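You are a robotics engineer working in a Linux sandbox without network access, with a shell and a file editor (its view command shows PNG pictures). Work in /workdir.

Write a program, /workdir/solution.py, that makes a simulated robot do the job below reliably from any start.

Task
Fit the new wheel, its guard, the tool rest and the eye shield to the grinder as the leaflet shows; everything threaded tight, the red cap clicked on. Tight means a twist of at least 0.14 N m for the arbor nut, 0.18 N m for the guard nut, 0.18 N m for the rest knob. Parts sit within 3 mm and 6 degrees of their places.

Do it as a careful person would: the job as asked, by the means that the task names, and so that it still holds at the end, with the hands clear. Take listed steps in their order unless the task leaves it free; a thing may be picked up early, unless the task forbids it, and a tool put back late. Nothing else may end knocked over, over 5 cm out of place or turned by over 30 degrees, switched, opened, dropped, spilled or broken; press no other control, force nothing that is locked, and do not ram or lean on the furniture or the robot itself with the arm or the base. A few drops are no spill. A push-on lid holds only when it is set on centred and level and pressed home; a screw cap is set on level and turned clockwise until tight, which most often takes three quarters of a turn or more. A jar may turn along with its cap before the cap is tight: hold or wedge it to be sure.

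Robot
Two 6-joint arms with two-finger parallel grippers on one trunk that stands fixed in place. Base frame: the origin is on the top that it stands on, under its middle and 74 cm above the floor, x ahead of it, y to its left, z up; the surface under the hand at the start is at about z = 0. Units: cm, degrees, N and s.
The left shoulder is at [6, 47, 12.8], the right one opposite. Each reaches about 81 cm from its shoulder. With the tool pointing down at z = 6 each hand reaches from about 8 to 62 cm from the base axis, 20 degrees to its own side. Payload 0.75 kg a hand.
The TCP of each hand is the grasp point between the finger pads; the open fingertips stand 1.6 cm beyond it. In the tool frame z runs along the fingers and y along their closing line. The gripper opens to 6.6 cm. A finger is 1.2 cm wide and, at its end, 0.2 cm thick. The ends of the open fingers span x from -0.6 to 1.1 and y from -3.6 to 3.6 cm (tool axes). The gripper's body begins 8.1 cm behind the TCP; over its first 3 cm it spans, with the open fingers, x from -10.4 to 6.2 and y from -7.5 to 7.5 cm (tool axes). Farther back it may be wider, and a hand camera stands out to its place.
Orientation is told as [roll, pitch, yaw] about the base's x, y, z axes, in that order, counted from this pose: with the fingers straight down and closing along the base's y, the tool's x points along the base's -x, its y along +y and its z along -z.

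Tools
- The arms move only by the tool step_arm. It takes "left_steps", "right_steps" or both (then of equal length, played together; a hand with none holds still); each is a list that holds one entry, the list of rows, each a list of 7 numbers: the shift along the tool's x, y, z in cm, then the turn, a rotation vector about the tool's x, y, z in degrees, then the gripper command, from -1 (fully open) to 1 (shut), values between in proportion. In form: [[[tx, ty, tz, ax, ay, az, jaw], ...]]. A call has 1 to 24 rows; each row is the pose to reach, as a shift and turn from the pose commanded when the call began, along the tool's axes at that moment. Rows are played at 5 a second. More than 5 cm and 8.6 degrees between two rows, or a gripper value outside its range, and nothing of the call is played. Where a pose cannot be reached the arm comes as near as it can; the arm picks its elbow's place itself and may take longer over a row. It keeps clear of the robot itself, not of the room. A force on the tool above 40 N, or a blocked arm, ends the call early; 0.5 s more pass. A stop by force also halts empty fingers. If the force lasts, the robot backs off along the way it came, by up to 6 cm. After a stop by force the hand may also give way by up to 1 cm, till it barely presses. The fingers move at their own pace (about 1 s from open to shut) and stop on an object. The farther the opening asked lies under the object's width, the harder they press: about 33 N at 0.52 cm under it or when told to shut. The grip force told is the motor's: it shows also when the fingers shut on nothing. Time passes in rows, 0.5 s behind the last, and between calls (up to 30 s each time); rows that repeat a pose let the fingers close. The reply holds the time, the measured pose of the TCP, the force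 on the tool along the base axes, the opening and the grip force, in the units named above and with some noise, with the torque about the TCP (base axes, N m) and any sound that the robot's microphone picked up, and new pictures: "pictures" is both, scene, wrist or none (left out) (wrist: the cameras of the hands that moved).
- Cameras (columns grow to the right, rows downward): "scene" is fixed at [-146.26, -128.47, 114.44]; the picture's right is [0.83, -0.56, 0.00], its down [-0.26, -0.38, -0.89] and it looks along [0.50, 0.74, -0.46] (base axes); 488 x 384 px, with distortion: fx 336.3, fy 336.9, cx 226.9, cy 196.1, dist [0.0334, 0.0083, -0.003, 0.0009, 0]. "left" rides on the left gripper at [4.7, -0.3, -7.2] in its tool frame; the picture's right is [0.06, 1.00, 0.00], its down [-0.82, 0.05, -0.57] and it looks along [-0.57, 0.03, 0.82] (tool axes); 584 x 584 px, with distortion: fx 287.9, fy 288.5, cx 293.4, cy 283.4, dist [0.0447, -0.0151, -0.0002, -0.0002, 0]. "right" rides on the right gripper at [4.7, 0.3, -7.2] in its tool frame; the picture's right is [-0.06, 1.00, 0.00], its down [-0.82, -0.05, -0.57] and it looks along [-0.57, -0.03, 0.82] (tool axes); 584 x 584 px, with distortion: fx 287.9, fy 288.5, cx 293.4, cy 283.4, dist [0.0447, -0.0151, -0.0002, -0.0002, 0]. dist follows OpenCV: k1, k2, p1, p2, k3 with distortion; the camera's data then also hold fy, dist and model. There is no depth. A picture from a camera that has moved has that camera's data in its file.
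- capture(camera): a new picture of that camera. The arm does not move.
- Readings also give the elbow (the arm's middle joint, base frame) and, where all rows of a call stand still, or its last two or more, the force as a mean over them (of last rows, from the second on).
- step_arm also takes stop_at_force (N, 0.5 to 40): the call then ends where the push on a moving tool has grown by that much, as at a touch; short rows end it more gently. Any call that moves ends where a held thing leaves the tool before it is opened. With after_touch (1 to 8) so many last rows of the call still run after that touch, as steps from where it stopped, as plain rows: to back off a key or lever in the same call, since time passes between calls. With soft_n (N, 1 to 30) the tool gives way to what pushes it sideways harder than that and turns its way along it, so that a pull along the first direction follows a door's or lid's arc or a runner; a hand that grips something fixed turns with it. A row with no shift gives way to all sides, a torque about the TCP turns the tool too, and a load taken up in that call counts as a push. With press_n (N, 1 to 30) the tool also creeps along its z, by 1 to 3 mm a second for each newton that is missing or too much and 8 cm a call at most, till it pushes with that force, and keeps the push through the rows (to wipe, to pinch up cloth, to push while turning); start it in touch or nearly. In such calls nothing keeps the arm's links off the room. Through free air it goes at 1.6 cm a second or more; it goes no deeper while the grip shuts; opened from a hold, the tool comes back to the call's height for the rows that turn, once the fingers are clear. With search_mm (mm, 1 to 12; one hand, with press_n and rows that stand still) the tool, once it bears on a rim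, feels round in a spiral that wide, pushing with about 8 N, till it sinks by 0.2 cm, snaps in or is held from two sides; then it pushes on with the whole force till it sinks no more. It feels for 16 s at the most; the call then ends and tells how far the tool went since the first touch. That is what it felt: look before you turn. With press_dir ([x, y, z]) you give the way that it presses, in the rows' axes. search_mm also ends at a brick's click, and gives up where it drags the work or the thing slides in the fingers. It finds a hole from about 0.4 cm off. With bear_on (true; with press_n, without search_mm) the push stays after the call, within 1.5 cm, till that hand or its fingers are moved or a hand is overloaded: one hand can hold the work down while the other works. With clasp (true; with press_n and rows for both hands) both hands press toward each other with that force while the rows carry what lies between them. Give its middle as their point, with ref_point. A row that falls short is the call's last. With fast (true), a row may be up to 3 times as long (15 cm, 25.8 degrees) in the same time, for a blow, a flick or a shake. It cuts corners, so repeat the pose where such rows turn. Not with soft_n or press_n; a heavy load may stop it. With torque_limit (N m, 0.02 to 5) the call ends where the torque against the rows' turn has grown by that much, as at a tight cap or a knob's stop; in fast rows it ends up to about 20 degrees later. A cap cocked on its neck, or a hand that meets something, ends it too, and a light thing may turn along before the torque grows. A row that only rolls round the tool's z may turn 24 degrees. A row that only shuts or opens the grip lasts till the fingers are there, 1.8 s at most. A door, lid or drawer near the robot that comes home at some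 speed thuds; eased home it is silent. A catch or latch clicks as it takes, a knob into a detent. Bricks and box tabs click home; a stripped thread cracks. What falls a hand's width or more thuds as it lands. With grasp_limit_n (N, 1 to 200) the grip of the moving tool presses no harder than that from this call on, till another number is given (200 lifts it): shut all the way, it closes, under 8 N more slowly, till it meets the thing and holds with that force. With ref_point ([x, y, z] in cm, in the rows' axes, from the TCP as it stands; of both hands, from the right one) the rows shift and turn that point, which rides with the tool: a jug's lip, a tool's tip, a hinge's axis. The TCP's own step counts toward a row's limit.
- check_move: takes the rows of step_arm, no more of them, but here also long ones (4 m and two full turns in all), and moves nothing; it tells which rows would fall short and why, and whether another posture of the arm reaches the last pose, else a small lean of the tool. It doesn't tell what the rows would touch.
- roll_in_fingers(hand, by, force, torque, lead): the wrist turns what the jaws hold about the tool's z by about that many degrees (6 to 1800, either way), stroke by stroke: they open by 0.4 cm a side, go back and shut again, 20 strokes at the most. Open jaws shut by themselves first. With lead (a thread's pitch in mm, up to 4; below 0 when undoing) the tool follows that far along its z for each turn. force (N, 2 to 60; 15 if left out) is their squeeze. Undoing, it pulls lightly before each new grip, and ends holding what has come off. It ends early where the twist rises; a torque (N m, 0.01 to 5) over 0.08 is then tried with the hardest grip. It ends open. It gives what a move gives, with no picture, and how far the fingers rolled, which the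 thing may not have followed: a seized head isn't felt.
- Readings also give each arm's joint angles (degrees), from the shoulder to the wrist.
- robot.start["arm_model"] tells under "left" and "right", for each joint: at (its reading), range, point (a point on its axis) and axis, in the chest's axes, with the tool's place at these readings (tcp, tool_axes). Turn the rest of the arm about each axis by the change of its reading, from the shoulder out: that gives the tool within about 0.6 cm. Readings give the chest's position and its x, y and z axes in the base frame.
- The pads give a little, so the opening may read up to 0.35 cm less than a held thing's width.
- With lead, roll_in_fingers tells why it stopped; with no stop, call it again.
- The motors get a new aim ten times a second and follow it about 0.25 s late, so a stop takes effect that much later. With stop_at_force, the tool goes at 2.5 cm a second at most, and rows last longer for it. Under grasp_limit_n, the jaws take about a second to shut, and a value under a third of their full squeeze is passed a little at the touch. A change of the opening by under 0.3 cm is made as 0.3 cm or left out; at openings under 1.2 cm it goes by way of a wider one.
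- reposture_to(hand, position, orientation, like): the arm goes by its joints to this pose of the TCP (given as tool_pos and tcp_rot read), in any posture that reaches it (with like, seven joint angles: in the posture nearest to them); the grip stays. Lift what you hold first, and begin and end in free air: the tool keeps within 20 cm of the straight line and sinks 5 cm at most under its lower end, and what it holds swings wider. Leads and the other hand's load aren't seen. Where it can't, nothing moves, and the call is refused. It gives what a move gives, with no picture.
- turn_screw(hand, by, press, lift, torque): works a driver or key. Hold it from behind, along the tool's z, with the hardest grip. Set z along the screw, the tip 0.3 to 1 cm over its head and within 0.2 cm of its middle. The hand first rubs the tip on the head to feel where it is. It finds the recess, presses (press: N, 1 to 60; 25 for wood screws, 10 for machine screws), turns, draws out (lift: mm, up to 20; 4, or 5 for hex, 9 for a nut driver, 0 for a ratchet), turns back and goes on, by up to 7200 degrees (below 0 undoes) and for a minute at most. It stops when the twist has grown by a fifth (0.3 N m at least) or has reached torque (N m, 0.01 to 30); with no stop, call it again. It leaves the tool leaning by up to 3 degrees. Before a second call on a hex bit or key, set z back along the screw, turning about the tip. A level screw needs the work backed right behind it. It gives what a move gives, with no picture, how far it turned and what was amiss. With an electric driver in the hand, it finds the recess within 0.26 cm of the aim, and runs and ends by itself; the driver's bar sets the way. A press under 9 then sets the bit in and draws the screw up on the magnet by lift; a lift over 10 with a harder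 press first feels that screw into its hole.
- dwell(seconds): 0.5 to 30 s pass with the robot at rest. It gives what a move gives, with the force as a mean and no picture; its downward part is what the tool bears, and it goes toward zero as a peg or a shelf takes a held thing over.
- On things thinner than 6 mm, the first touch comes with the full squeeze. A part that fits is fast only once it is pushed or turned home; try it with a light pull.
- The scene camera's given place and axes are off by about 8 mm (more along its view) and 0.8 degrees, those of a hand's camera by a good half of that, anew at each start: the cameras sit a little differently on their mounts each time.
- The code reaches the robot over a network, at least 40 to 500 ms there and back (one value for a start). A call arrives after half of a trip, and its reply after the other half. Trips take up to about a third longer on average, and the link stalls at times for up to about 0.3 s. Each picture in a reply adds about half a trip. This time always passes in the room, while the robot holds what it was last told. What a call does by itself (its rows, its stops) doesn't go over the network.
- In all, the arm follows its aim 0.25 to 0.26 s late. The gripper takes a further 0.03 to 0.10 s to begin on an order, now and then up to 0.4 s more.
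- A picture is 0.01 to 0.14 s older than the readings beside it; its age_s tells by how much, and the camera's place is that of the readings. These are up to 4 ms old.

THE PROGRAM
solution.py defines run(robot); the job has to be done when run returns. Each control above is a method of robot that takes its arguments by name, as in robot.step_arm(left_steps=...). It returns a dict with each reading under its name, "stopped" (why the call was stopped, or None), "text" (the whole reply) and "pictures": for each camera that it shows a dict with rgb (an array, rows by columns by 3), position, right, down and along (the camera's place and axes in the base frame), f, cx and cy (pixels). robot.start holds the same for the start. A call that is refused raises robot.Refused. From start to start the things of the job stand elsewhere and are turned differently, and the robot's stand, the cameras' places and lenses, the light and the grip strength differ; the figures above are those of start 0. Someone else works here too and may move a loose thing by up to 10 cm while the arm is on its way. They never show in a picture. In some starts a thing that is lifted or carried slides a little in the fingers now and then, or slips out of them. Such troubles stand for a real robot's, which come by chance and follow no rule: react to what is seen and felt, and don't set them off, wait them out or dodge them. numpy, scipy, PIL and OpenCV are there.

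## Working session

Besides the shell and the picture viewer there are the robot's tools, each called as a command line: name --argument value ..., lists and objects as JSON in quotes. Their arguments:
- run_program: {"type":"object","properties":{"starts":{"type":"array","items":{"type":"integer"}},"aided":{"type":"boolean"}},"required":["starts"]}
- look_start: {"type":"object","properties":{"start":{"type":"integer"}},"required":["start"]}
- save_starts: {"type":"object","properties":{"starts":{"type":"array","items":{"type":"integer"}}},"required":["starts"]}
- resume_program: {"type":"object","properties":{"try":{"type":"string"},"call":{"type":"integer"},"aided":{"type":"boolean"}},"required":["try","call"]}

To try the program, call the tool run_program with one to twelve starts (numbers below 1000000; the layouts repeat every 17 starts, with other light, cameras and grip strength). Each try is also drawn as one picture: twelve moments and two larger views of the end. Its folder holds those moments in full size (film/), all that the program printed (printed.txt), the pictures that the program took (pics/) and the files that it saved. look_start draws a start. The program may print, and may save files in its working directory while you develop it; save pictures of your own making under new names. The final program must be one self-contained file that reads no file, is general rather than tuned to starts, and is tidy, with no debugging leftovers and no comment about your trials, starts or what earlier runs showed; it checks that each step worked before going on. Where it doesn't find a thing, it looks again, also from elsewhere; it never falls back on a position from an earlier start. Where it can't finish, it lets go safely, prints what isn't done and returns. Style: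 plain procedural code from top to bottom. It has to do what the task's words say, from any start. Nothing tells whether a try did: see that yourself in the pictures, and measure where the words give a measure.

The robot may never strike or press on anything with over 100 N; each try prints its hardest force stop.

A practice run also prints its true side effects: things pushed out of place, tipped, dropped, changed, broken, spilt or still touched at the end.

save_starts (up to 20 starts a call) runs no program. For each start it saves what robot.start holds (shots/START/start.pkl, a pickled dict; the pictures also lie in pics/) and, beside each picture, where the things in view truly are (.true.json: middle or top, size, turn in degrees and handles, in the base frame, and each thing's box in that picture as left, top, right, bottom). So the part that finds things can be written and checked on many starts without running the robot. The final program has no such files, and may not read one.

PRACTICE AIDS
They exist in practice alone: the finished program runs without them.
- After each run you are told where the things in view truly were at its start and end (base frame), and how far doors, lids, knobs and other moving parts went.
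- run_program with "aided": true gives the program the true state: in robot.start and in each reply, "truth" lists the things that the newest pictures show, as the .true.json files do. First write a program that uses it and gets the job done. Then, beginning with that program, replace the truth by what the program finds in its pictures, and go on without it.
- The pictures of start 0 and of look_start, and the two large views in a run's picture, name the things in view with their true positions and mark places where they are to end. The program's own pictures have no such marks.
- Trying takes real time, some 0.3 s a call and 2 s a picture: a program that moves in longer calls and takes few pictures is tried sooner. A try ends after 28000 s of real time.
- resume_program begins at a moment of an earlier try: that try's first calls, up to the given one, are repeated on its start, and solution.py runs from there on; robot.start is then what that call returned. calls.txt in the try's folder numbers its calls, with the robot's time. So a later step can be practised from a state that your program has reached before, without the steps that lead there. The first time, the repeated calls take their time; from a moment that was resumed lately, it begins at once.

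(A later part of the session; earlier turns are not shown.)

```bash
cd /workdir && cat src/s1_kin.py src/s2a_solids.py src/s2b_hand.py
```

```text
"""Fits wheel, guard, tool rest and eye shield to a bench grinder with two arms.

The arms first look the bench over and calibrate themselves on what they see. Then each part of
the leaflet is found, picked up, measured in the fingers, set on its pin and checked in place.
Lengths are in cm, angles in degrees. A pose is a pair (position, rotation matrix) in the base frame.
"""
import math
import re

import cv2
import numpy as np
from scipy.spatial import ConvexHull
from scipy.spatial.transform import Rotation

cv2.setNumThreads(1)

# ----------------------------------------------------------------------------- geometry of the arms

HANDS = ('left', 'right')
SHOULDER = {'left': np.array([6., 47., 12.81]), 'right': np.array([6., -47., 12.81])}
ELBOW_OFFSET, UPPER_ARM, FOREARM, HAND_LENGTH = 5.955, 30., 30., 19.98
JOINT_MIN = np.array([-175., -104., 2., -175., -105., -175.])
JOINT_MAX = np.array([175., 70., 178., 175., 126., 175.])
TOOL_DOWN = np.diag([-1., 1., -1.])
WRIST_TO_TOOL = np.array([[0., 0., 1.], [0., 1., 0.], [-1., 0., 0.]])
UP = np.array([0., 0., 1.])
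OPEN = 6.6

# Joint offsets (6), shift (3) and turn (3) of the camera on its mount, per arm; found anew in each run.
calibration = {hand: np.zeros(12) for hand in HANDS}


def rot_x(angle):
    c, s = math.cos(math.radians(angle)), math.sin(math.radians(angle))
    return np.array([[1., 0., 0.], [0., c, -s], [0., s, c]])


def rot_y(angle):
    c, s = math.cos(math.radians(angle)), math.sin(math.radians(angle))
    return np.array([[c, 0., s], [0., 1., 0.], [-s, 0., c]])


def rot_z(angle):
    c, s = math.cos(math.radians(angle)), math.sin(math.radians(angle))
    return np.array([[c, -s, 0.], [s, c, 0.], [0., 0., 1.]])


def rot_vec(vector):
    return cv2.Rodrigues(np.radians(np.asarray(vector, float)))[0]


def vec_of(rotation):
    return Rotation.from_matrix(rotation).as_rotvec(degrees=True)


def wrap(angle):
    return (angle + 180.) % 360. - 180.


def heading(vector):
    return math.degrees(math.atan2(vector[1], vector[0]))


def norm(vector):
    return float(np.linalg.norm(vector))


def compose(a, b):
    return a[0] + a[1] @ b[0], a[1] @ b[1]


def invert(a):
    return -a[1].T @ a[0], a[1].T


def shifted(pose, by):
    return pose[0] + np.asarray(by, float), pose[1]


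def upright(x, y, z=0., yaw=0.):
    return np.array([x, y, z], float), rot_z(yaw)


def yaw_of(pose):
    return heading(pose[1][:, 0])


def lean_of(pose):
    return math.degrees(math.acos(min(1., pose[1][2, 2])))


def tool_axes(azimuth, tilt):
    """Fingers closing level, leaning from straight down by tilt toward the azimuth."""
    return rot_z(azimuth) @ rot_y(-tilt) @ TOOL_DOWN


def arm_points(hand, q):
    """Elbow, wrist and tool pose for the six joint angles."""
    waist = rot_z(q[0])
    elbow = SHOULDER[hand] + waist @ rot_y(q[1]) @ (ELBOW_OFFSET, 0., UPPER_ARM)
    forearm = waist @ rot_y(q[1] + q[2] - 90.)
    wrist = elbow + FOREARM * forearm[:, 0]
    axes = forearm @ rot_x(q[3]) @ rot_y(q[4]) @ rot_x(q[5]) @ WRIST_TO_TOOL
    return elbow, wrist, (wrist + HAND_LENGTH * axes[:, 2], axes)


def forward(hand, q):
    return arm_points(hand, q)[2]


def inverse(hand, pose):
    """Joint angles for a tool pose, elbow up and wrist unflipped; None if it is too far."""
    wrist = pose[0] - HAND_LENGTH * pose[1][:, 2] - SHOULDER[hand]
    upper = math.hypot(ELBOW_OFFSET, UPPER_ARM)
    cosine = (wrist @ wrist - upper ** 2 - FOREARM ** 2) / (2 * upper * FOREARM)
    if abs(cosine) > 1:
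        return None
    bend, offset = math.acos(cosine), math.atan2(ELBOW_OFFSET, UPPER_ARM)
    q1 = heading(wrist)
    q2 = math.degrees(math.atan2(math.hypot(wrist[0], wrist[1]), wrist[2]) - offset
                      - math.atan2(FOREARM * math.sin(bend), upper + FOREARM * cosine))
    q3 = math.degrees(bend + offset)
    w = (rot_z(q1) @ rot_y(q2 + q3 - 90.)).T @ pose[1] @ WRIST_TO_TOOL.T
    return np.array([q1, q2, q3, math.degrees(math.atan2(w[1, 0], -w[2, 0])),
                     math.degrees(math.acos(max(-1., min(1., w[0, 0])))), math.degrees(math.atan2(w[0, 1], w[0, 2]))])


def jacobian(hand, q):
    """Tool shift (cm) and turn (degrees), in base axes, for a degree of each joint."""
    elbow, wrist, (tcp, axes) = arm_points(hand, q)
    across = rot_z(q[0])[:, 1]
    forearm = rot_z(q[0]) @ rot_y(q[1] + q[2] - 90.) @ rot_x(q[3])
    turn = np.array([UP, across, across, forearm[:, 0], forearm[:, 1], axes[:, 2]])
    lever = tcp - np.array([SHOULDER[hand], SHOULDER[hand], elbow, wrist, wrist, wrist])
    return np.vstack([np.radians(np.cross(turn, lever)).T, turn.T])


def pose_error(goal, pose):
    return np.r_[goal[0] - pose[0], vec_of(goal[1] @ pose[1].T)]


def read_joints(reply, hand):
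    """The motors' angles, sharpened with the finer reading of the tool's position."""
    q = np.array(reply[hand + '_joint angles'], float)[[0, 1, 3, 4, 5, 6]]
    if hand == 'left':
        q = q * (-1, 1, 1, -1, 1, -1)
    roll, pitch, yaw = reply[hand + '_tcp_rot']
    told = np.array(reply[hand + '_tool_pos'], float), rot_z(yaw) @ rot_y(pitch) @ rot_x(roll) @ TOOL_DOWN
    weight = 1 / np.array([.012, .012, .012, .06, .06, .06])
    system = np.vstack([jacobian(hand, q) * weight[:, None], np.eye(6) / .035])
    return q + np.linalg.lstsq(system, np.r_[pose_error(told, forward(hand, q)) * weight, np.zeros(6)], rcond=None)[0]


def camera_mount(hand, errors):
    """Pose of a hand's camera in its tool frame."""
    side = 1. if hand == 'right' else -1.
    axes = rot_z(3.43 * side) @ rot_y(-35.11) @ rot_z(90.)
    return np.array([4.73, .29 * side, -7.17]) + errors[6:9], axes @ rot_vec(errors[9:12])


def true_tool(hand, q, errors=None):
    return forward(hand, q + (calibration[hand] if errors is None else errors)[:6])


def true_camera(hand, q, errors=None):
    errors = calibration[hand] if errors is None else errors
    return compose(true_tool(hand, q, errors), camera_mount(hand, errors))




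# ----------------------------------------------------------------------------- solids
# A model is a set of upright prisms with points along their edges. A thing is a pair (model, pose).

EDGE_STEP, FIELD_STEP, FIELD_REACH = .1, .08, 4.


def circle(radius, x=0., y=0., first=0., last=360.):
    sides = 20 if radius < .7 else 32 if radius < 3 else 64
    angles = np.radians(np.linspace(first, last, math.ceil(sides * abs(last - first) / 360) + 1))
    return np.c_[x + radius * np.cos(angles), y + radius * np.sin(angles)][:-1 if last - first == 360 else None]


def rectangle(x0, x1, y0, y1):
    return np.array([[x0, y0], [x1, y0], [x1, y1], [x0, y1]], float)


def turned(outline, angle):
    return np.asarray(outline, float) @ rot_z(angle)[:2, :2].T


def lug(angle, root, root_width, tip, tip_radius):
    """An arm that runs outward at an angle and ends in a round tip."""
    return turned(np.vstack([[root, -root_width / 2], circle(tip_radius, tip, 0., -90., 90.), [root, root_width / 2]]), angle)


def prism(outline, bottom, top, *holes, seen=True):
    """Unseen prisms hide things and get in the way, but their edges are not looked for."""
    loops = [np.asarray(loop, float) for loop in (outline,) + holes]
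    loops = [loop if (cv2.contourArea(loop.astype(np.float32), True) > 0) == (i == 0) else loop[::-1] for i, loop in enumerate(loops)]
    return {'loops': loops, 'start': np.vstack(loops), 'end': np.vstack([np.roll(loop, -1, 0) for loop in loops]),
            'low': np.r_[loops[0].min(0), bottom], 'high': np.r_[loops[0].max(0), top], 'seen': seen}


def ring(outer, inner, bottom, top):
    return prism(circle(outer / 2), bottom, top, circle(inner / 2))


def cuts_prism(solid, points, ends):
    """Which of the lines from points to ends pass through the prism."""
    way = ends - points
    rise = np.where(np.abs(way[:, 2]) < 1e-6, 1e-6, way[:, 2])
    at_bottom, at_top = np.clip((solid['low'][2] - points[:, 2]) / rise, 0, 1), np.clip((solid['high'][2] - points[:, 2]) / rise, 0, 1)
    a, b = points[:, :2] + at_bottom[:, None] * way[:, :2], points[:, :2] + at_top[:, None] * way[:, :2]
    cut = (at_bottom != at_top) & (np.maximum(a, b) > solid['low'][:2]).all(1) & (np.minimum(a, b) < solid['high'][:2]).all(1)
    if cut.any():
        a, u = a[cut], (b - a)[cut] + (1e-6, 1.3e-6)
        across = np.c_[-u[:, 1], u[:, 0]]
        own = (across * a).sum(1)[:, None]
        side_start, side_end = across @ solid['start'].T - own, across @ solid['end'].T - own
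        line, edge = np.nonzero((side_start > 0) != (side_end > 0))
        share = side_start[line, edge] / (side_start[line, edge] - side_end[line, edge])
        crossing = solid['start'][edge] + share[:, None] * (solid['end'] - solid['start'])[edge]
        along = ((crossing - a[line]) * u[line]).sum(1) / (u[line] ** 2).sum(1)
        cut[cut] = (np.bincount(line, (along > 0) & (along < 1), len(a)) > 0) | (np.bincount(line, along > 0, len(a)) % 2 == 1)
    return cut


def prism_edges(solid):
    """Rows of point, tangent, the normals of the two faces that meet there, and whether they meet smoothly."""
    rows, bottom, top = [], solid['low'][2], solid['high'][2]
    heights = np.linspace(bottom, top, 2 * max(1, round((top - bottom) / EDGE_STEP + .01)) + 1)[1::2]
    for loop in solid['loops']:
        sides = np.c_[np.roll(loop, -1, 0) - loop, np.zeros(len(loop))]
        lengths = np.linalg.norm(sides, axis=1)
        tangents = sides / lengths[:, None]
        normals = np.cross(tangents, UP)
        run = np.r_[0, np.cumsum(lengths)]
        spots = np.linspace(0, run[-1], 2 * max(12, round(run[-1] / EDGE_STEP + .01)) + 1)[1::2] - 1e-3
        side = np.searchsorted(run, spots) - 1
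        flat = loop[side] + tangents[side, :2] * (spots - run[side])[:, None]
        for height, face in ((bottom, -UP), (top, UP)):
            rows.append(np.c_[flat, np.full(len(flat), height), tangents[side], normals[side], np.tile(face, (len(flat), 1)), np.zeros(len(flat))])
        for corner, normal, before in zip(loop, normals, np.roll(normals, 1, 0)):
            rows.append(np.c_[np.tile(corner, (len(heights), 1)), heights, np.tile(np.r_[UP, normal, before, normal @ before > .85], (len(heights), 1))])
    return np.vstack(rows)


def model(*solids):
    edges = [np.zeros((0, 13))]
    for solid in solids:
        if solid['seen']:
            rows = prism_edges(solid)
            beside = rows[:, :3] + .02 * (rows[:, 6:9] + rows[:, 9:12] * (1, 1, -1))
            edges.append(rows[~np.any([cuts_prism(other, beside, beside + 1e-4) for other in solids], 0)])
    return {'solids': solids, 'edges': np.vstack(edges),
            'low': np.min([solid['low'] for solid in solids], 0), 'high': np.max([solid['high'] for solid in solids], 0)}


def hidden_by(things, points, eye):
    hidden = np.zeros(len(points), bool)
    for shape, (origin, axes) in things:
        local, local_eye = (points - origin) @ axes, (eye - origin) @ axes
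        if len(local) and (np.maximum(local.max(0), local_eye) > shape['low']).all() and (np.minimum(local.min(0), local_eye) < shape['high']).all():
            for solid in shape['solids']:
                hidden |= cuts_prism(solid, local, local_eye)
    return hidden


def outline_field(solid):
    """Signed level distance from the prism's outline, on a grid around it."""
    if 'field' not in solid:
        corner = solid['low'][:2] - FIELD_REACH
        inside = np.zeros(np.ceil((solid['high'][:2] + FIELD_REACH - corner) / FIELD_STEP).astype(int)[::-1] + 2, np.uint8)
        cv2.fillPoly(inside, [np.round((loop - corner) / FIELD_STEP * 16).astype(np.int32) for loop in solid['loops']], 1, shift=4)
        solid['field'] = (cv2.distanceTransform(1 - inside, cv2.DIST_L2, 5) - cv2.distanceTransform(inside, cv2.DIST_L2, 5)) * np.float32(FIELD_STEP)
    return solid['field']


def distance_to(things, points):
    """Distance of each point from the nearest of the things, up to FIELD_REACH."""
    flat = np.asarray(points, np.float32).reshape(-1, 3)
    x, y, z = flat.T.copy()
    nearest = np.full(len(flat), FIELD_REACH, np.float32)
    for shape, (origin, axes) in things:
        middle, half = origin + axes @ (shape['low'] + shape['high']) / 2, np.abs(axes) @ ((shape['high'] - shape['low']) / 2 + FIELD_REACH)
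        middle, half = middle.astype(np.float32), half.astype(np.float32)
        near = np.flatnonzero((np.abs(z - middle[2]) < half[2]) & (np.abs(y - middle[1]) < half[1]) & (np.abs(x - middle[0]) < half[0]))
        local = (flat[near] - origin) @ axes
        for solid in shape['solids'] if len(near) else ():
            close = np.flatnonzero(((local > solid['low'] - FIELD_REACH) & (local < solid['high'] + FIELD_REACH)).all(1))
            cell = ((local[close, :2] - solid['low'][:2] + FIELD_REACH) / FIELD_STEP + .5).astype(int)
            level = outline_field(solid)[cell[:, 1], cell[:, 0]]
            vertical = np.maximum(solid['low'][2] - local[close, 2], local[close, 2] - solid['high'][2])
            distance = np.hypot(np.maximum(level, 0), np.maximum(vertical, 0)) + np.minimum(np.maximum(level, vertical), 0)
            nearest[near[close]] = np.minimum(nearest[near[close]], distance)
    return nearest.reshape(np.shape(points)[:-1])


# ----------------------------------------------------------------------------- shape of the hand

# Sections of a finger along the tool's z: z, far x, near x, inner y, outer y (from half the opening).
FINGER = np.array([[1.56, -.14, .9, 0., .02], [.5, -.52, 1.14, .1, .41], [-.6, -.91, 1.36, .21, .89], [-1.8, -1.33, 1.6, .33, 1.42],
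                   [-3., -1.75, 1.84, .44, 1.95], [-4.2, -2.18, 2.16, .56, 2.31], [-5.4, -2.6, 2.55, .68, 2.7], [-8.1, -2., 2., .8, 2.75]])
FINGER_CORNERS = np.array([[[x, y, z] for x, y in ((far, inner), (near, inner), (near, outer), (far, outer))] for z, far, near, inner, outer in FINGER])
FINGER_FACES = np.unique(ConvexHull(FINGER_CORNERS.reshape(-1, 3)).equations.round(4), axis=0)
FINGERTIP = np.array([.38, 0., 1.56])


def behind_fingers(view, points, margin=.1):
    """Which points the view's own fingers hide."""
    origin, axes = view['tool']
    hidden = np.zeros(len(points), bool)
    for side in (-1, 1):
        ends = (np.vstack([points, view['pose'][0]]) - origin) @ axes * (1, side, 1) - (0, view['opening'] / 2, 0)
        outside = ends @ FINGER_FACES[:, :3].T + FINGER_FACES[:, 3] - margin
        start, change = outside[:-1], outside[-1] - outside[:-1] + 1e-9
        enters, leaves = np.where(change < 0, -start / change, 0).max(1), np.where(change > 0, -start / change, 1).min(1)
        hidden |= np.maximum(enters, 0) < np.minimum(leaves, 1)
    return hidden
```

```bash
cd /workdir && cat src/s2c_models.py src/s6_room.py src/s6b_move.py
```

```text
# ----------------------------------------------------------------------------- shapes of the grinder and its parts
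# The grinder's frame lies on the table under the shaft. A part's frame lies at the foot of its main hole,
# turned as the part sits on the grinder.

PLATE, STUD_TIP, SHAFT_TIP, POST_TIP = 12.6, 18.4, 18., 19.05
STUD_ANGLES = (0., 115., -115.)
STUDS = [tuple(turned((8.1, 0.), angle)) for angle in STUD_ANGLES]
POST, REST_SCREW, REST_PIN = (-7.8, 6.25), (-9.4, -5.4), (-9.4, -3.)


def square(half, x=0., y=0.):
    return rectangle(x - half, x + half, y - half, y + half)


def pin(radius, at, bottom, top):
    return prism(circle(radius, *at), bottom, top - .13), prism(circle(radius - .11, *at), top - .03, top)


def grinder_model():
    rest_arm = np.vstack([(-3.5, .99), circle(.5, -10.3, -1.66, 107., 180.), circle(.5, -10.3, -6.45, 180., 270.), (-8.38, -6.95), (-2.5, -3.66)])
    solids = [prism(circle(5.), 10.55, PLATE, circle(1.82)), prism(circle(4.9), 10.55, 12., seen=False),
              prism(lug(141.3, 3., 3.39, 10., 1.), 11.77, PLATE), prism(rest_arm, 11.77, PLATE),
              prism(square(.4, *POST), PLATE, 18.2), *pin(.27, POST, 18.2, POST_TIP),
              *pin(.3, REST_SCREW, PLATE, 14.1), *pin(.3, REST_PIN, PLATE, 13.5),
              prism(circle(.75), 12., 13.8), *pin(.6, (0., 0.), 13.8, SHAFT_TIP),
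              prism(rectangle(-5.1, 5.1, -8.8, -7.85), 1.5, 11.15), prism(rectangle(-4.4, 3.2, -8., -3.), 4.8, 10., seen=False),
              prism(circle(4.7), 4.8, 10.55, seen=False), prism(rectangle(-6., 6., -5., 6.1), 1.5, 4.8), prism(rectangle(-6.8, 6.8, -9.2, 7.1), 0., 1.5)]
    for angle, stud in zip(STUD_ANGLES, STUDS):
        solids += [prism(lug(angle, 3., 3.29, 8.1, 1.), 11.77, PLATE), *pin(.3, stud, PLATE, STUD_TIP)]
    return model(*solids)


def guard_plate(bottom, top, *holes):
    disc = np.vstack([circle(7.1, 0., 0., -140., 130.), circle(3.6, 0., 0., 130., 220.)])
    return [prism(disc, bottom, top, *holes)] + [prism(lug(angle, 6., 2.75, 8.1, 1.09), bottom, top, circle(.38, *stud))
                                                 for angle, stud in zip(STUD_ANGLES, STUDS)]


def knob_outline():
    angles = np.radians(np.arange(32) * 11.25)
    return np.c_[np.cos(angles), np.sin(angles)] * (1.36 + .15 * np.cos(4 * angles))[:, None]


GRINDER = grinder_model()
SHAPES = {
    'grinder': GRINDER,
    'leaflet': model(prism(rectangle(0., 6., -21.1, 21.1), 0., .7)),
    'bearing': model(ring(3.5, 1.6, 0., 1.1), ring(3., 2.05, 1.1, 1.11)),
    'guard back': model(*guard_plate(0., .3, circle(1.93)), ring(4.75, 3.87, .3, 1.3)),
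    'collar': model(ring(2.5, 1.75, 0., 1.)),
    'flange': model(ring(4.4, 1.34, 0., .8)),
    'bush': model(ring(2.5, 1.3, 0., 1.6)),
    'wheel': model(ring(12.5, 2.58, 0., 1.6), ring(6.3, 2.58, 1.6, 1.61)),
    'arbor nut': model(ring(3., 1.2, 0., 1.2)),
    'sleeve': model(ring(1.3, .7, 0., 4.5)),
    'hood': model(*guard_plate(4.5, 4.8), prism(circle(2.2), 4.8, 6.1),
                  prism(np.vstack([circle(7.1, 0., 0., -140., 130.), circle(6.85, 0., 0., 130., -140.)]), 0., 4.5)),
    'guard nut': model(ring(2.58, .63, .75, 1.6), ring(1.3, .63, 0., .75)),
    'tool rest': model(prism(rectangle(-1.4, 1.4, -1.5, 3.75), 0., .7, circle(.36), circle(.36, 0., 2.4)),
                       prism(rectangle(-1.4, 2.87, 3.75, 4.22), .1, 5.2)),
    'knob': model(prism(knob_outline(), 1.5, 2.5), prism(circle(.88), 0., 1.5)),
    'spark guard': model(prism([(-1.1, 1.1), (-1.1, -1.), (2.2, -2.55), (2.55, -2.2), (1., 1.1)], 0., .8, square(.45)),
                         prism(turned(rectangle(1.45, 3.45, -.14, .14), -45.), .8, 4.2)),
    'eye shield': model(prism(square(.85), 0., 4.8, square(.45)), prism(turned(rectangle(1.04, 7.07, -.15, .15), -140.), .3, 4.8)),
    'cap': model(prism(circle(.85), 0., 1.4)),
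    'block': model(prism(circle(3.6), 0., 3.)),
    'peg board': model(prism(rectangle(-1.8, 1.8, -6., 6.), 0., 1.2), *[prism(circle(.24, 0., y), 1.2, 2.8) for y in (-4.2, 0., 4.2)]),
}
LEAFLET = model(prism(rectangle(0., 30.2, -21.1, 21.1), -.1, 0.), prism(rectangle(0., 30.2, -21.1, 21.1), -9., -.2, seen=False))
LEAFLET_FOOT = model(prism(rectangle(0., 20., -21.1, 21.1), 0., .6, seen=False))
LEAFLET_LEAN = np.array([0., 0., .5]), rot_y(-60.2)
ARM_FOOT = model(prism(turned(circle(11.4)[::8], 22.5), 0., 2.2, seen=False), prism(circle(7.), 2.2, 17., seen=False),
                 prism(rectangle(-19., 0., -6., 6.), 0., 8., seen=False))
ROBOT = [(model(prism(circle(5.2), 0., 60., seen=False)), upright(0., 0.)), (ARM_FOOT, upright(5.6, 47.)), (ARM_FOOT, upright(5.6, -47.))]


# ----------------------------------------------------------------------------- what stands where, and room to move

scene = {'grinder': None, 'fixed': list(ROBOT), 'loose': [], 'fitted': [], 'lost': []}
# For each arm: the motors' angles and pose commanded, the opening read and asked, and the part held with its pose in the tool frame.
arms = {hand: {'q': None, 'command': None, 'unsure': True, 'opening': OPEN, 'asked': OPEN, 'part': None, 'hold': None} for hand in HANDS}

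# The rail, the hand's camera, the housing across from it and the wrist, as x, y and z ranges in the tool frame.
HAND_BOXES = ((-2.2, 2.2, -7.5, 7.5, -10.8, -8.1), (2., 6.2, -1.5, 1.5, -10.5, -6.7), (-11.2, -2., -2.3, 2.3, -15., -9.8), (-3.2, 3.2, -3.8, 3.8, -23., -10.8))
FOREARM_SHAPE = model(prism(circle(3.6)[::4], -3., 33., seen=False))


def finger_points():
    """Points on one finger, each with the room that it needs."""
    points = []
    for z in (1.56, 1.25, .9, .5, 0., -.6, -1.2, -1.8, -2.6, -3.4, -4.3, -5.3, -6.5):
        far, near, inner, outer = [np.interp(-z, -FINGER[:, 0], FINGER[:, k]) for k in range(1, 5)]
        step = .45 if z > -.1 else .8 if z > -2 else 1.2
        xs, ys = np.linspace(far, near, math.ceil((near - far) / step) + 1), np.linspace(inner, outer, math.ceil((outer - inner - .05) / step) + 1)
        points += [(x, y, z, .05 * (1.56 - z)) for x in xs for y in ys if x in (far, near) or y in (inner, outer)]
    return np.array(points)


def box_balls():
    balls = []
    for box in HAND_BOXES:
        axes = [np.linspace(low + 1.2, high - 1.2, math.ceil((high - low - 2.4) / 2.3) + 1) for low, high in np.reshape(box, (3, 2))]
        balls += [(x, y, z, 2.2) for x in axes[0] for y in axes[1] for z in axes[2]]
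    return np.array(balls)


FINGER_POINTS, BOX_BALLS = finger_points(), box_balls()


def hand_balls(opening, every=1):
    finger = FINGER_POINTS[::every] + (0., opening / 2, 0., 0.)
    return np.vstack([finger, finger * (1, -1, 1, 1), BOX_BALLS])


def part_balls(kind, hold, count=150):
    points = SHAPES[kind]['edges'][:, :3]
    points = points[::max(1, len(points) // count)]
    return np.c_[hold[0] + points @ hold[1].T, np.zeros(len(points))]


def hand_shape(opening):
    """A hand as a model in its tool frame."""
    solids = [prism(rectangle(*box[:4]), *box[4:], seen=False) for box in HAND_BOXES]
    for tipward, back in zip(FINGER, FINGER[1:]):
        for side in (-1, 1):
            solids.append(prism(rectangle(back[1], back[2], side * (opening / 2 + tipward[3]), side * (opening / 2 + back[4])), back[0], tipward[0], seen=False))
    return model(*solids)


def limb(start, end):
    way = (end - start) / norm(end - start)
    across = np.cross(way, (.6, .8, .01))
    across /= norm(across)
    return FOREARM_SHAPE, (start, np.c_[across, np.cross(way, across), way])


def arm_things(hand, q=None):
    """An arm with what it holds, as it stands or at the true joint angles q."""
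    arm = arms[hand]
    elbow, wrist, tool = arm_points(hand, arm['q'] + calibration[hand][:6] if q is None else q)
    found = [(hand_shape(arm['opening']), tool), limb(elbow, wrist), limb(SHOULDER[hand], elbow)]
    return found + ([(SHAPES[arm['part']['kind']], compose(tool, arm['hold']))] if arm['part'] else [])


def other(hand):
    return HANDS[hand == 'left']


def assembly():
    return [(GRINDER, scene['grinder'])] + [(SHAPES[part['kind']], part['pose']) for part in scene['fitted']]


def things(*without):
    """All that stands on the bench, but for the given parts."""
    parts = [part for part in scene['loose'] + scene['fitted'] if all(part is not left_out for left_out in without)]
    return scene['fixed'] + [(SHAPES[part['kind']], part['pose']) for part in parts]


def clearance(balls, poses, obstacles):
    """For each pose of the tool, the least room between its balls and the obstacles or the table."""
    origins, axes = np.array([pose[0] for pose in poses], np.float32), np.array([pose[1] for pose in poses], np.float32)
    points = origins[:, None] + np.float32(balls[:, :3]) @ axes.transpose(0, 2, 1)
    over_table = points[..., 2] + 1.5 * (balls[:, 3] < .1)
    return (np.minimum(distance_to(obstacles, points), over_table) - balls[:, 3]).min(1)


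def strain(hand, pose):
    """How awkward a pose is for the arm; infinite where it is out of reach."""
    q = inverse(hand, pose)
    if q is None or q[2] < 33. or q[4] < 10. or (q < JOINT_MIN + 9).any() or (q > JOINT_MAX - 9).any() or abs(q[0]) > 125 or abs(q[3]) > 110:
        return math.inf
    return (max(0., 62. - q[2]) / 22) ** 2 + (max(0., 25. - q[4]) / 12) ** 2 + (max(0., abs(q[3]) - 45) / 45) ** 2 + (max(0., q[2] - 150) / 15) ** 2


def crowding(room):
    return np.where(room > .02, (np.maximum(.9 - room, 0) / .45) ** 2, math.inf)


def path_is_clear(hand, path, obstacles, room):
    """Whether the arm keeps that much room along joint angles; at the two ends it may be as close as it is there."""
    arm, poses, limbs = arms[hand], [], []
    for start, end in zip(path, path[1:]):
        for q in np.linspace(start, end, math.ceil(np.abs((end - start) * (1., 1., .8, .4, .4, .25)).max() / 1.5) + 2):
            elbow, wrist, tool = arm_points(hand, q)
            poses.append(tool)
            limbs.append(np.linspace(elbow, wrist, 8))
    balls = hand_balls(max(arm['opening'], arm['asked'] * (arm['part'] is None)), 3)
    if arm['part']:
        balls = np.vstack([balls, part_balls(arm['part']['kind'], arm['hold'])])
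    found = clearance(balls, poses, obstacles)
    tips = np.array([pose[0] for pose in poses])
    allowed = np.minimum(room, np.min([found[end] - .15 + .25 * np.linalg.norm(tips - tips[end], axis=1) for end in (0, -1)], 0))
    return bool((found >= allowed).all()) and distance_to(obstacles, np.array(limbs)).min() > 3.9


def raised(hand, q, height):
    """The hand with its turn kept, lifted to a height and drawn in as far as that needs."""
    position, axes = forward(hand, q)
    inward = (SHOULDER[hand] - position) * (1, 1, 0)
    for share in (0., .06, .12, .2, .3):
        pose = np.r_[(position + share * inward)[:2], max(height, position[2])], axes
        if strain(hand, pose) < math.inf:
            return inverse(hand, pose)
    return q


def route(hand, start, end, obstacles):
    """Joint angles to pass through between two postures, or None."""
    routes = [[start, end]]
    for height in (14., 24., 30., 36.):
        first, last = raised(hand, start, height), raised(hand, end, height)
        routes += [[start, last, end], [start, first, end], [start, first, last, end]]
    tucked = [np.array([q[0], -25., 100., 0., 85., q[5]]) for q in (start, end)]
    for height in (0., 24., 30.):
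        routes.append([start, raised(hand, start, height), *tucked, raised(hand, end, height), end])
    for room in (1.7, .8):
        for path in routes:
            if path_is_clear(hand, path, obstacles, room):
                return path
    return None


# ----------------------------------------------------------------------------- moving the arms

# How far a joint trails its command through friction, whichever way it goes.
PLAY = np.array([.22, .65, .32, .22, .2, .12])


def sag(hand, q):
    """What has to be added to the joints' command to bear the arm's weight."""
    tool = forward(hand, q)
    reach = norm((tool[0] - 8 * tool[1][:, 2] - SHOULDER[hand])[:2])
    return np.array([0., .3 - .036 * reach, -.35, 0., 0., 0.])


def note(reply):
    for hand in HANDS:
        if hand + '_joint angles' in reply:
            arms[hand].update(q=read_joints(reply, hand), opening=float(reply[hand + '_gripper_width']),
                              angles=list(reply[hand + '_joint angles']), force=np.array(reply[hand + '_wrist_force']), torque=np.array(reply[hand + '_ft_torque']))
    return reply


def joints(hand):
    return arms[hand]['q'] + calibration[hand][:6]


def tool_pose(hand):
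    return forward(hand, joints(hand))


def held_pose(hand):
    return compose(tool_pose(hand), arms[hand]['hold'])


def play(robot, commands, still=0, **options):
    """Sends each hand's commanded poses as rows, in as many calls as that takes."""
    length = max(len(poses) for poses in commands.values()) + still
    for first in range(0, length, 24):
        steps, before = {}, {hand: tool_pose(hand)[0] for hand in HANDS}
        for hand, poses in commands.items():
            poses, (origin, axes) = (poses + poses[-1:] * length)[:length][first:first + 24], arms[hand]['command']
            jaw = min(1., max(-1., 1 - 2 * arms[hand]['asked'] / OPEN))
            steps[hand + '_steps'] = [[[*map(float, (pose[0] - origin) @ axes), *map(float, vec_of(axes.T @ pose[1])), jaw] for pose in poses]]
            arms[hand]['command'] = poses[-1]
        last = first + 24 >= length
        reply = note(robot.step_arm(**steps, **{key: value for key, value in options.items() if last or key != 'pictures'}))
        if reply['stopped']:
            for hand in commands:
                arms[hand].update(command=forward(hand, arms[hand]['q'] + sag(hand, arms[hand]['q'])), unsure=True)
            break
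    for hand, arm in arms.items():
        if arm['part'] and (arm['opening'] < arm['width'] - .7 or hand in commands and 'left the tool' in (reply['stopped'] or '')):
            lose_part(hand, (before[hand] + tool_pose(hand)[0]) / 2)
    return reply


def lose_part(hand, near):
    say('LOST', hand, near)  # DBG
    scene['lost'].append((arms[hand]['part']['kind'], near[:2]))
    arms[hand]['part'] = None


def commands_for(hand, path, trust=.6):
    """Commanded poses that take the soft joints along a path of true joint angles.

    Up to trust, the joints' present lag is put down to weight and made up for. With None the last such
    estimate stays, so that the tool does not press ever harder on what it touches.
    """
    arm, q = arms[hand], arms[hand]['q']
    lag = inverse(hand, arm['command']) - q - sag(hand, q)
    if trust is not None:
        arm['droop'] = np.clip(lag - np.clip(lag, -PLAY, PLAY), -trust, trust)
    slack, commands = np.clip(lag - arm['droop'], -PLAY, PLAY), [arm['command']]
    for goal in np.array(path) - calibration[hand][:6]:
        slack, q = np.clip(slack + 2.5 * (goal - q), -PLAY, PLAY), goal
        pose = forward(hand, q + sag(hand, q) + slack + arm['droop'])
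        step = pose_error(pose, commands[-1])
        count = math.ceil(max(norm(step[:3]) / 4.7, norm(step[3:]) / 8.3, 1e-6))
        commands += [moved(pose, -step * (count - 1 - i) / count) for i in range(count)]
    return commands[1:]


def paced(hand, corners):
    """Joint angles, one a row, through the corners of a route; slow at its two ends."""
    dense = np.vstack([np.linspace(a, b, math.ceil(np.abs(b - a).max() / 2) + 2)[1:] for a, b in zip(corners, corners[1:])] )
    dense = np.vstack([corners[0], dense])
    steps = np.array([pose_error(forward(hand, b), forward(hand, a)) for a, b in zip(dense, dense[1:])])
    run = np.r_[0, np.cumsum(np.maximum(np.linalg.norm(steps[:, :3], axis=1) / 3.8, np.linalg.norm(steps[:, 3:], axis=1) / 7.8) + 1e-6)]
    count = math.ceil(run[-1] + 2.2)
    pace = np.minimum(1., np.minimum(np.arange(count) + 1.2, count - np.arange(count) - .5) / 2.5)
    return [np.array([np.interp(at, run, column) for column in dense.T]) for at in np.cumsum(pace) / pace.sum() * run[-1]]


def travel(robot, hand, pose, obstacles, **options):
    """Takes the tool to a pose by a clear route. Returns the reply, or None where it did not get there."""
    if arms[hand]['unsure']:
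        settle_command(robot, hand)
    goal = inverse(hand, pose)
    corners = None if goal is None else route(hand, joints(hand), goal, obstacles + arm_things(other(hand)))
    reply = corners and play(robot, {hand: commands_for(hand, paced(hand, corners), 0.)}, **options)
    return reply if reply and not reply['stopped'] else None


def line_of(hand, start, poses, speed):
    path = []
    for pose in poses:
        step = pose_error(pose, start)
        count = math.ceil(max(norm(step[:3]) / speed, norm(step[3:]) / 7., 1e-6))
        path += [inverse(hand, moved(start, step * (i + 1) / count)) for i in range(count)]
        start = pose
    return [q for q in path if q is not None] or [joints(hand)]


def glide(robot, hand, poses, speed=1., trust=.6, **options):
    """Takes the tool through poses in straight lines, at so many cm a row."""
    return play(robot, {hand: commands_for(hand, line_of(hand, tool_pose(hand), poses, speed), trust)}, **options)


def set_jaws(robot, hand, opening, **options):
    arms[hand]['asked'] = opening
    return play(robot, {hand: [arms[hand]['command']]}, **options)


def settle_command(robot, hand):
    """Makes the command known exactly again; only in free air."""
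    q = arms[hand]['q']
    pose = forward(hand, q + sag(hand, q))
    angles = Rotation.from_matrix(pose[1] @ TOOL_DOWN.T).as_euler('xyz', degrees=True)
    note(robot.reposture_to(hand=hand, position=pose[0].tolist(), orientation=angles.tolist(), like=arms[hand]['angles']))
    arms[hand].update(command=pose, unsure=False)


def look(robot, hand, reply=None):
    """The hand's view, from the reply where that holds one, else from a new picture."""
    pictures = reply['pictures'] if reply and hand in (reply.get('pictures') or {}) else robot.capture(camera=hand)['pictures']
    return make_view(hand, arms[hand]['q'], arms[hand]['opening'], pictures[hand])
```

```bash
cd /workdir && cat src/s3_cam.py src/s3b_fit.py src/s4_cal.py
```

```text
# ----------------------------------------------------------------------------- pictures

def make_view(hand, q, opening, picture):
    """A hand camera's picture with its lens, the arm's state and the camera's true pose."""
    view = {'hand': hand, 'q': q, 'opening': opening, 'rgb': np.asarray(picture['rgb'], np.uint8),
            'focal': np.array([picture['f'], picture.get('fy', picture['f'])], float),
            'centre': np.array([picture['cx'], picture['cy']], float),
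            'dist': np.array(picture.get('dist', np.zeros(5)), float)}
    pose_view(view)
    return view


def pose_view(view):
    view['tool'] = true_tool(view['hand'], view['q'])
    view['pose'] = true_camera(view['hand'], view['q'])


def to_pixels(view, local):
    """Pixels of points given in the camera's frame; points behind it land far outside the picture."""
    depth = np.maximum(local[..., 2], .3)
    x, y = np.clip(local[..., 0] / depth, -1.6, 1.6), np.clip(local[..., 1] / depth, -1.6, 1.6)
    k1, k2, p1, p2, k3 = view['dist']
    r2 = np.minimum(x * x + y * y, 2.3)
    gain = 1 + r2 * (k1 + r2 * (k2 + r2 * k3))
    pixels = np.stack([x * gain + 2 * p1 * x * y + p2 * (r2 + 2 * x * x), y * gain + p1 * (r2 + 2 * y * y) + 2 * p2 * x * y], -1)
    return np.where(local[..., 2:] > .3, pixels * view['focal'] + view['centre'], -999.)


def project(view, points):
    return to_pixels(view, (np.asarray(points, float) - view['pose'][0]) @ view['pose'][1])


def local_rays(view, pixels):
    lens = np.array([[view['focal'][0], 0, view['centre'][0]], [0, view['focal'][1], view['centre'][1]], [0, 0, 1.]])
    flat = cv2.undistortPoints(np.asarray(pixels, float).reshape(-1, 1, 2), lens, view['dist']).reshape(-1, 2)
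    return np.c_[flat, np.ones(len(flat))]


def hit_level(camera, rays, height):
    """Where rays of a camera, given in its own frame, meet a level plane."""
    rays = rays @ camera[1].T
    return camera[0] + rays * ((height - camera[0][2]) / np.minimum(rays[:, 2], -1e-3))[:, None]


def in_picture(view, pixels, margin=4):
    rows, columns = view['rgb'].shape[:2]
    return ((pixels[..., 0] > margin) & (pixels[..., 0] < columns - 1 - margin)
            & (pixels[..., 1] > margin) & (pixels[..., 1] < rows - 1 - margin))


def sample(image, pixels, mode=cv2.INTER_LINEAR):
    """Values of an image at a two-dimensional array of pixels."""
    return cv2.remap(image, np.ascontiguousarray(pixels, np.float32), None, mode, borderMode=cv2.BORDER_CONSTANT)


def level_grid(low, high, step, height):
    x, y = np.meshgrid(np.arange(low[0], high[0], step, dtype=np.float32), np.arange(low[1], high[1], step, dtype=np.float32))
    return np.dstack([x, y, np.full_like(x, height)])




# ----------------------------------------------------------------------------- fitting models to edges

def visible_edges(view, things, others=(), spacing=3.):
    """Points and tangents of the things' edges that the view should show, some pixels apart."""
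    eye, found = view['pose'][0], []
    for shape, (origin, axes) in things:
        edges = shape['edges']
        sight = (eye - origin) @ axes - edges[:, :3]
        first, second = (sight * edges[:, 6:9]).sum(1) > 0, (sight * edges[:, 9:12]).sum(1) > 0
        edges = edges[np.where(edges[:, 12] > 0, first != second, first | second)]
        points, tangents = origin + edges[:, :3] @ axes.T, edges[:, 3:6] @ axes.T
        pixels = project(view, points)
        length = np.linalg.norm(project(view, points + EDGE_STEP * tangents) - pixels, axis=1) * in_picture(view, pixels)
        keep = np.diff(np.floor(np.cumsum(np.minimum(length, spacing)) / spacing), prepend=0) > 0
        lift = .025 * (edges[keep, 6:9] + edges[keep, 9:12] * (1, 1, 0) + (0, 0, .5)) @ axes.T
        found.append(np.c_[points[keep], tangents[keep], points[keep] + lift])
    found = np.vstack(found)
    found = found[~behind_fingers(view, found[:, :3])]
    found = found[~hidden_by(list(things) + list(others), found[:, 6:], eye)]
    return found[:, :3], found[:, 3:6]


def edge_normals(view, points, tangents):
    pixels = project(view, points)
    along = project(view, points + .02 * tangents) - pixels
    return pixels, along[:, ::-1] * (1, -1) / (np.linalg.norm(along, axis=1)[:, None] + 1e-9)


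def contrast(change, level):
    """How plain an edge is, from 0 to 1; a change of colour counts more than one of brightness."""
    change = change / (level + 14)
    grey = change.mean(-1)
    strength = grey ** 2 + 3 * ((change - grey[..., None]) ** 2).sum(-1)
    return strength / (strength + .11 ** 2)


def edge_peaks(view, pixels, normals, reach):
    """For each point, the three plainest edges across it: their offsets in pixels and their weights."""
    steps = np.arange(-reach - 1.5, reach + 1.6, .5)
    lines = pixels[:, None] + steps[None, :, None] * normals[:, None]
    beside = normals[:, None, ::-1] * (1, -1)
    colours = sum(sample(view['rgb'], lines + shift * beside).astype(np.float32) for shift in (-1.6, -.55, .55, 1.6)) / 4
    change = colours[:, 4:] - colours[:, :-4]
    weight = contrast(change, (colours[:, 4:] + colours[:, :-4]).mean(-1, keepdims=True) / 2) * in_picture(view, lines[:, 2:-2], 2)
    size = np.sqrt(change.mean(-1) ** 2 + 3 * ((change - change.mean(-1, keepdims=True)) ** 2).sum(-1))
    before, here, after = size[:, :-2], size[:, 1:-1], size[:, 2:]
    weight = weight[:, 1:-1] * ((here > before) & (here >= after))
    offset = steps[3:-3] + .25 * np.clip((before - after) / np.minimum(before - 2 * here + after, -1e-6), -1, 1)
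    best = np.argsort(-weight * np.exp(-(offset / reach) ** 2), axis=1)[:, :3]
    return np.take_along_axis(offset, best, 1), np.take_along_axis(weight, best, 1)


def moved(pose, step):
    """The pose shifted and turned about its own origin."""
    return pose[0] + step[:3], rot_vec(step[3:]) @ pose[1]


def pixel_slopes(view, points, centre):
    """How the points' pixels move for each of the six steps of a body that turns about centre."""
    pixels = project(view, points)
    shift = np.stack([project(view, points + .01 * unit) - pixels for unit in np.eye(3)], -1) / .01
    return np.concatenate([shift, np.radians(np.cross((points - centre)[:, None], shift))], -1)


def refine(sights, pose, spread, reaches=(4., 2.5, 1.5), prior=None):
    """Pulls a body onto the edges in its pictures.

    sights holds (view, points, tangents) for the body at pose; spread tells how unsure each of its six
    steps from prior is (or, as rows, by which steps it is likely to be off). Returns the pose, how well the edges agree (0 to 1), and the steps' covariance.
    """
    sights = [(view, (points - pose[0]) @ pose[1], tangents @ pose[1]) for view, points, tangents in sights if len(points)]
    ways = np.diag(spread) if np.ndim(spread) == 1 else spread
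    prior, stiffness = prior or pose, np.linalg.inv(ways.T @ ways + 1e-8 * np.eye(6))
    if not sights:
        return pose, 0., np.linalg.inv(stiffness)
    for reach in reaches:
        parts = []
        for view, points, tangents in sights:
            points = pose[0] + points @ pose[1].T
            pixels, normals = edge_normals(view, points, tangents @ pose[1].T)
            parts.append((np.einsum('ni,nik->nk', normals, pixel_slopes(view, points, pose[0])), *edge_peaks(view, pixels, normals, reach + 1)))
        slopes, offsets, weights = [np.vstack(column) for column in zip(*parts)]
        step, so_far = np.zeros(6), pose_error(pose, prior)
        for blur in np.maximum(np.array([.6, .6, .45, .45, .35, .35]) * reach, .6):
            miss = offsets - (slopes @ step)[:, None]
            share = weights * np.exp(-.5 * (miss / blur) ** 2)
            agreement = (weights * np.exp(-.5 * (miss / .9) ** 2)).max(1).mean()
            share /= share.sum(1, keepdims=True) + .25
            normal = slopes.T @ (slopes * share.sum(1)[:, None]) / (2 * blur) ** 2 + stiffness
            step = step + np.linalg.solve(normal, slopes.T @ (share * miss).sum(1) / (2 * blur) ** 2 - stiffness @ (so_far + step))
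        pose = moved(pose, step)
    return pose, float(agreement), np.linalg.inv(normal)


def edge_maps(view, low, high, blur):
    """Plainness of edges in eight directions, for a window of the picture."""
    window = cv2.GaussianBlur(view['rgb'][low[1]:high[1], low[0]:high[0]].astype(np.float32), (0, 0), .8)
    across, down = cv2.Sobel(window, -1, 1, 0, scale=.3), cv2.Sobel(window, -1, 0, 1, scale=.3)
    level = window.mean(-1, keepdims=True)
    direction = np.arange(8) * math.pi / 8
    maps = [contrast(across * math.cos(a) + down * math.sin(a), level) for a in direction]
    maps = [np.maximum(maps[k] - .7 * maps[(k + 4) % 8], 0) for k in range(8)]
    return np.stack([cv2.GaussianBlur(layer, (0, 0), blur) for layer in maps])


def edge_scores(sights, pose, steps, blur):
    """Scores many small steps of a body by the edges under its outline."""
    total, count = np.zeros(len(steps)), 0
    for view, points, tangents in sights:
        if len(points) < 4:
            continue
        pixels, normals = edge_normals(view, points, tangents)
        layer = np.round(np.arctan2(normals[:, 1], normals[:, 0]) * 8 / math.pi).astype(int) % 8
        spots = (pixel_slopes(view, points, pose[0]).astype(np.float32) @ steps.T.astype(np.float32) + pixels[..., None].astype(np.float32) + .5).astype(np.int32)
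        columns, rows = np.clip(spots[:, 0], 0, view['rgb'].shape[1] - 1), np.clip(spots[:, 1], 0, view['rgb'].shape[0] - 1)
        low = max(columns.min() - 4, 0), max(rows.min() - 4, 0)
        maps = edge_maps(view, low, (columns.max() + 5, rows.max() + 5), blur)
        total += maps[layer[:, None], rows - low[1], columns - low[0]].sum(0)
        count += len(points)
    return total / max(count, 1)


def search(sights, pose, steps, blur=1.):
    return moved(pose, steps[edge_scores(sights, pose, steps, blur).argmax()])


def home_in(sights, pose, ways):
    """Searches at random, from coarse to fine; the rows of ways are the steps by which the body is likely to be off."""
    chance, best = np.random.default_rng(0), np.zeros((1, len(ways)))
    for blur, width in ((2.5, 1.), (1.8, .4), (1.3, .2), (1., .09)):
        draws = np.repeat(best, 2500 // len(best), 0)
        draws = np.vstack([best, draws + width * chance.normal(size=draws.shape)])
        scores = edge_scores(sights, pose, draws @ ways, blur)
        best = draws[np.argsort(.004 * (draws ** 2).sum(1) - scores / (scores.max() + 1e-9))[:25]]
    return moved(pose, best[0] @ ways)


def step_grid(*axes):
    """All combinations of steps; each axis is (reach, step), or None where the body does not move."""
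    values = [np.arange(-round(a[0] / a[1]), round(a[0] / a[1]) + 1) * a[1] if a else [0.] for a in axes + (None,) * (6 - len(axes))]
    grid = np.stack(np.meshgrid(*values), -1).reshape(-1, 6)
    return grid[np.argsort(np.abs(grid).sum(1), kind='stable')]


def sights_of(views, things, others=(), spacing=3.):
    return [(view, *visible_edges(view, things, others, spacing)) for view in views]


# ----------------------------------------------------------------------------- self-calibration

CALIBRATION_SPREAD = np.array([1., 1., 1., 3., 3., 3., .3, .3, .5, .5, .5, .5])
TABLE_STEP = .12


def table_texture(view):
    """The table's fine grain as seen from above, a mask of where that is valid, and the picture's corner."""
    eye = view['pose'][0]
    reach = min(1.3 * eye[2], 45.)
    low = np.floor((eye[:2] - reach) / TABLE_STEP) * TABLE_STEP
    grid = level_grid(low, eye[:2] + reach, TABLE_STEP, 0.)
    pixels = project(view, grid)
    grey = cv2.cvtColor(view['rgb'], cv2.COLOR_RGB2GRAY).astype(np.float32)
    bright = cv2.GaussianBlur(grey, (0, 0), 2) > .33 * np.percentile(grey, 75)
    valid = in_picture(view, pixels) & (np.linalg.norm(grid[..., :2] - eye[:2], axis=-1) < reach)
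    valid &= sample(cv2.erode(bright.astype(np.uint8), np.ones((7, 7), np.uint8)), pixels, cv2.INTER_NEAREST) > 0
    level = cv2.GaussianBlur(sample(np.log(grey + 6), pixels), (0, 0), .8)
    weight = valid.astype(np.float32)
    grain = (level - cv2.GaussianBlur(level * weight, (0, 0), 7) / (cv2.GaussianBlur(weight, (0, 0), 7) + 1e-4)) * weight
    return (128 + 120 * np.tanh(grain / .12)).astype(np.uint8), cv2.erode(valid.astype(np.uint8), np.ones((11, 11), np.uint8)), low


def table_rays(view, spots):
    """Rays, in the camera's frame, to spots on the table as the view's present pose places them."""
    local = (np.c_[spots, np.zeros(len(spots))] - view['pose'][0]) @ view['pose'][1]
    return local / local[:, 2:]


def coarse_matches(views):
    """Pairs of rays to the same table marks, found by descriptors while the poses are still degrees off."""
    sift, marks, matches = cv2.SIFT_create(), [], []
    for view in views:
        texture, valid, low = table_texture(view)
        corners = cv2.goodFeaturesToTrack(cv2.GaussianBlur(texture, (0, 0), 1.2), 700, .004, 7, mask=valid, blockSize=5)
        corners = np.zeros((0, 2)) if corners is None else corners[:, 0]
        _, codes = sift.compute(texture, [cv2.KeyPoint(float(x), float(y), 5., 0.) for x, y in corners])
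        marks.append((corners * TABLE_STEP + low, codes))
    for i, (spots_i, codes_i) in enumerate(marks):
        for j, (spots_j, codes_j) in enumerate(marks[:i]):
            if min(len(spots_i), len(spots_j)) < 20:
                continue
            unlike = (codes_i ** 2).sum(1)[:, None] + (codes_j ** 2).sum(1) - 2 * codes_i @ codes_j.T
            unlike[np.abs(spots_i[:, None] - spots_j).max(-1) > 12] = 1e7
            nearest, best = unlike.argmin(1), np.partition(unlike, 1, axis=1)
            clear = (best[:, 0] < .65 * best[:, 1]) & (best[:, 1] < 1e7)
            if clear.sum() < 10:
                continue
            a, b = spots_i[clear], spots_j[nearest[clear]]
            fit, agree = cv2.estimateAffine2D(a, b, ransacReprojThreshold=.5)
            if fit is not None and agree.sum() >= 10 and np.abs(fit[:, :2] - np.eye(2)).max() < .3:
                agree = np.flatnonzero(agree)[:60]
                matches.append((i, j, table_rays(views[i], a[agree]), table_rays(views[j], b[agree])))
    return matches


def fine_matches(views):
    """Pairs of rays to the same table marks, found by tracking once the poses are nearly right."""
    textures, matches = [table_texture(view) for view in views], []
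    for i, (texture_i, valid_i, low_i) in enumerate(textures):
        corners = cv2.goodFeaturesToTrack(cv2.GaussianBlur(texture_i, (0, 0), 1.2), 250, .004, 18, mask=valid_i, blockSize=7)
        for j, (texture_j, valid_j, low_j) in enumerate(textures[:i] if corners is not None else []):
            move = np.float32([[1, 0, round((low_j[0] - low_i[0]) / TABLE_STEP)], [0, 1, round((low_j[1] - low_i[1]) / TABLE_STEP)]])
            shared = cv2.warpAffine(valid_j, move, valid_i.shape[::-1])[corners[:, 0, 1].astype(int), corners[:, 0, 0].astype(int)] > 0
            if shared.sum() < 10:
                continue
            other = cv2.warpAffine(texture_j, move, valid_i.shape[::-1], borderValue=128)
            start = corners[shared]
            end, found, misfit = cv2.calcOpticalFlowPyrLK(texture_i, other, start, None, winSize=(21, 21), maxLevel=1)
            good = (found[:, 0] > 0) & (misfit[:, 0] < 16) & (np.abs(end - start).max((1, 2)) < 6)
            if good.sum() >= 8:
                matches.append((i, j, table_rays(views[i], start[good, 0] * TABLE_STEP + low_i),
                                table_rays(views[j], end[good, 0] * TABLE_STEP + low_i)))
    return matches


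def solve_calibration(views, matches, scales, finger_terms=None):
    """Sets both arms' errors so that matched rays meet on the table. Returns how far they miss (cm)."""
    def misses(errors):
        cameras = [true_camera(v['hand'], v['q'], errors[12 * HANDS.index(v['hand']):][:12]) for v in views]
        return np.vstack([(hit_level(cameras[i], a, 0.) - hit_level(cameras[j], b, 0.))[:, :2] for i, j, a, b in matches])

    errors = np.concatenate([calibration[hand] for hand in HANDS])
    prior = np.diag(1 / np.tile(CALIBRATION_SPREAD, 2) ** 2)
    for scale in scales:
        miss = misses(errors)
        slope = np.stack([(misses(errors + 1e-3 * unit) - miss).ravel() / 1e-3 for unit in np.eye(24)], 1)
        weight = np.repeat(1 / (1 + (miss ** 2).sum(1) / scale ** 2) ** 2, 2) / .15 ** 2
        normal, pull = slope.T @ (slope * weight[:, None]) + prior, slope.T @ (weight * miss.ravel()) + prior @ errors
        for hand, (mount, sureness) in (finger_terms or {}).items():
            part = slice(12 * HANDS.index(hand) + 6, 12 * HANDS.index(hand) + 12)
            normal[part, part] += sureness
            pull[part] += sureness @ (errors[part] - mount)
        errors = errors - np.linalg.solve(normal, pull)
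    for hand in HANDS:
        calibration[hand] = errors[12 * HANDS.index(hand):][:12]
    for view in views:
        pose_view(view)
    return np.linalg.norm(misses(errors), axis=1)


def finger_outline(opening):
    """Points and tangents, in the tool frame, of the fingers' edges that stand out against the table."""
    corners = FINGER_CORNERS[:6] + (0, opening / 2, 0)
    lines = [(a, b, 8) for a, b in zip(corners[:, 2] - (0, .02, 0), corners[1:, 2] - (0, .02, 0))]
    lines[0] = (corners[0, 2] - (0, .07, 0),) + lines[0][1:]
    if opening > 3:
        lines += [(corners[0, 0], corners[5, 0], 30), (corners[0, 0] + (.2, 0, 0), corners[0, 1] - (.2, 0, 0), 6)]
    points = np.vstack([np.linspace(a, b, 2 * count + 1)[1::2] for a, b, count in lines])
    tangents = np.vstack([np.tile((b - a) / norm(b - a), (count, 1)) for a, b, count in lines])
    return np.vstack([points, points * (1, -1, 1)]), np.vstack([tangents, tangents * (1, -1, 1)])


def mount_from_fingers(hand, views):
    """The camera's errors on its mount as the outline of the fingers tells them, and how sure that is."""
    nominal, mount = camera_mount(hand, np.zeros(12)), camera_mount(hand, calibration[hand])

    def errors(fingers):
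        position, axes = compose(invert(fingers), mount)
        return np.r_[position - nominal[0], vec_of(nominal[1].T @ axes)]

    sights = [(dict(view, pose=mount), *finger_outline(view['opening'])) for view in views if view['hand'] == hand]
    fingers, _, covariance = refine(sights, upright(0, 0), [.15, .15, .15, .5, .5, .5], (12, 7, 4, 2.5, 1.5))
    slope = np.stack([(errors(moved(fingers, 1e-3 * unit)) - errors(fingers)) / 1e-3 for unit in np.eye(6)], 1)
    return errors(fingers), np.linalg.inv(slope @ (covariance + np.diag([.012, .012, .012, .04, .04, .04]) ** 2) @ slope.T)


def calibrate(views):
    """Finds the arms' and cameras' errors from the survey. Returns whether the result is sound."""
    matches = coarse_matches(views)
    if len(matches) < 10:
        return False
    solve_calibration(views, matches, (10., 3., 1., .5, .3))
    fingers = {hand: mount_from_fingers(hand, views) for hand in HANDS}
    matches = fine_matches(views)
    return len(matches) >= 10 and np.median(solve_calibration(views, matches, (.3, .2, .15, .15), fingers)) < .2
```

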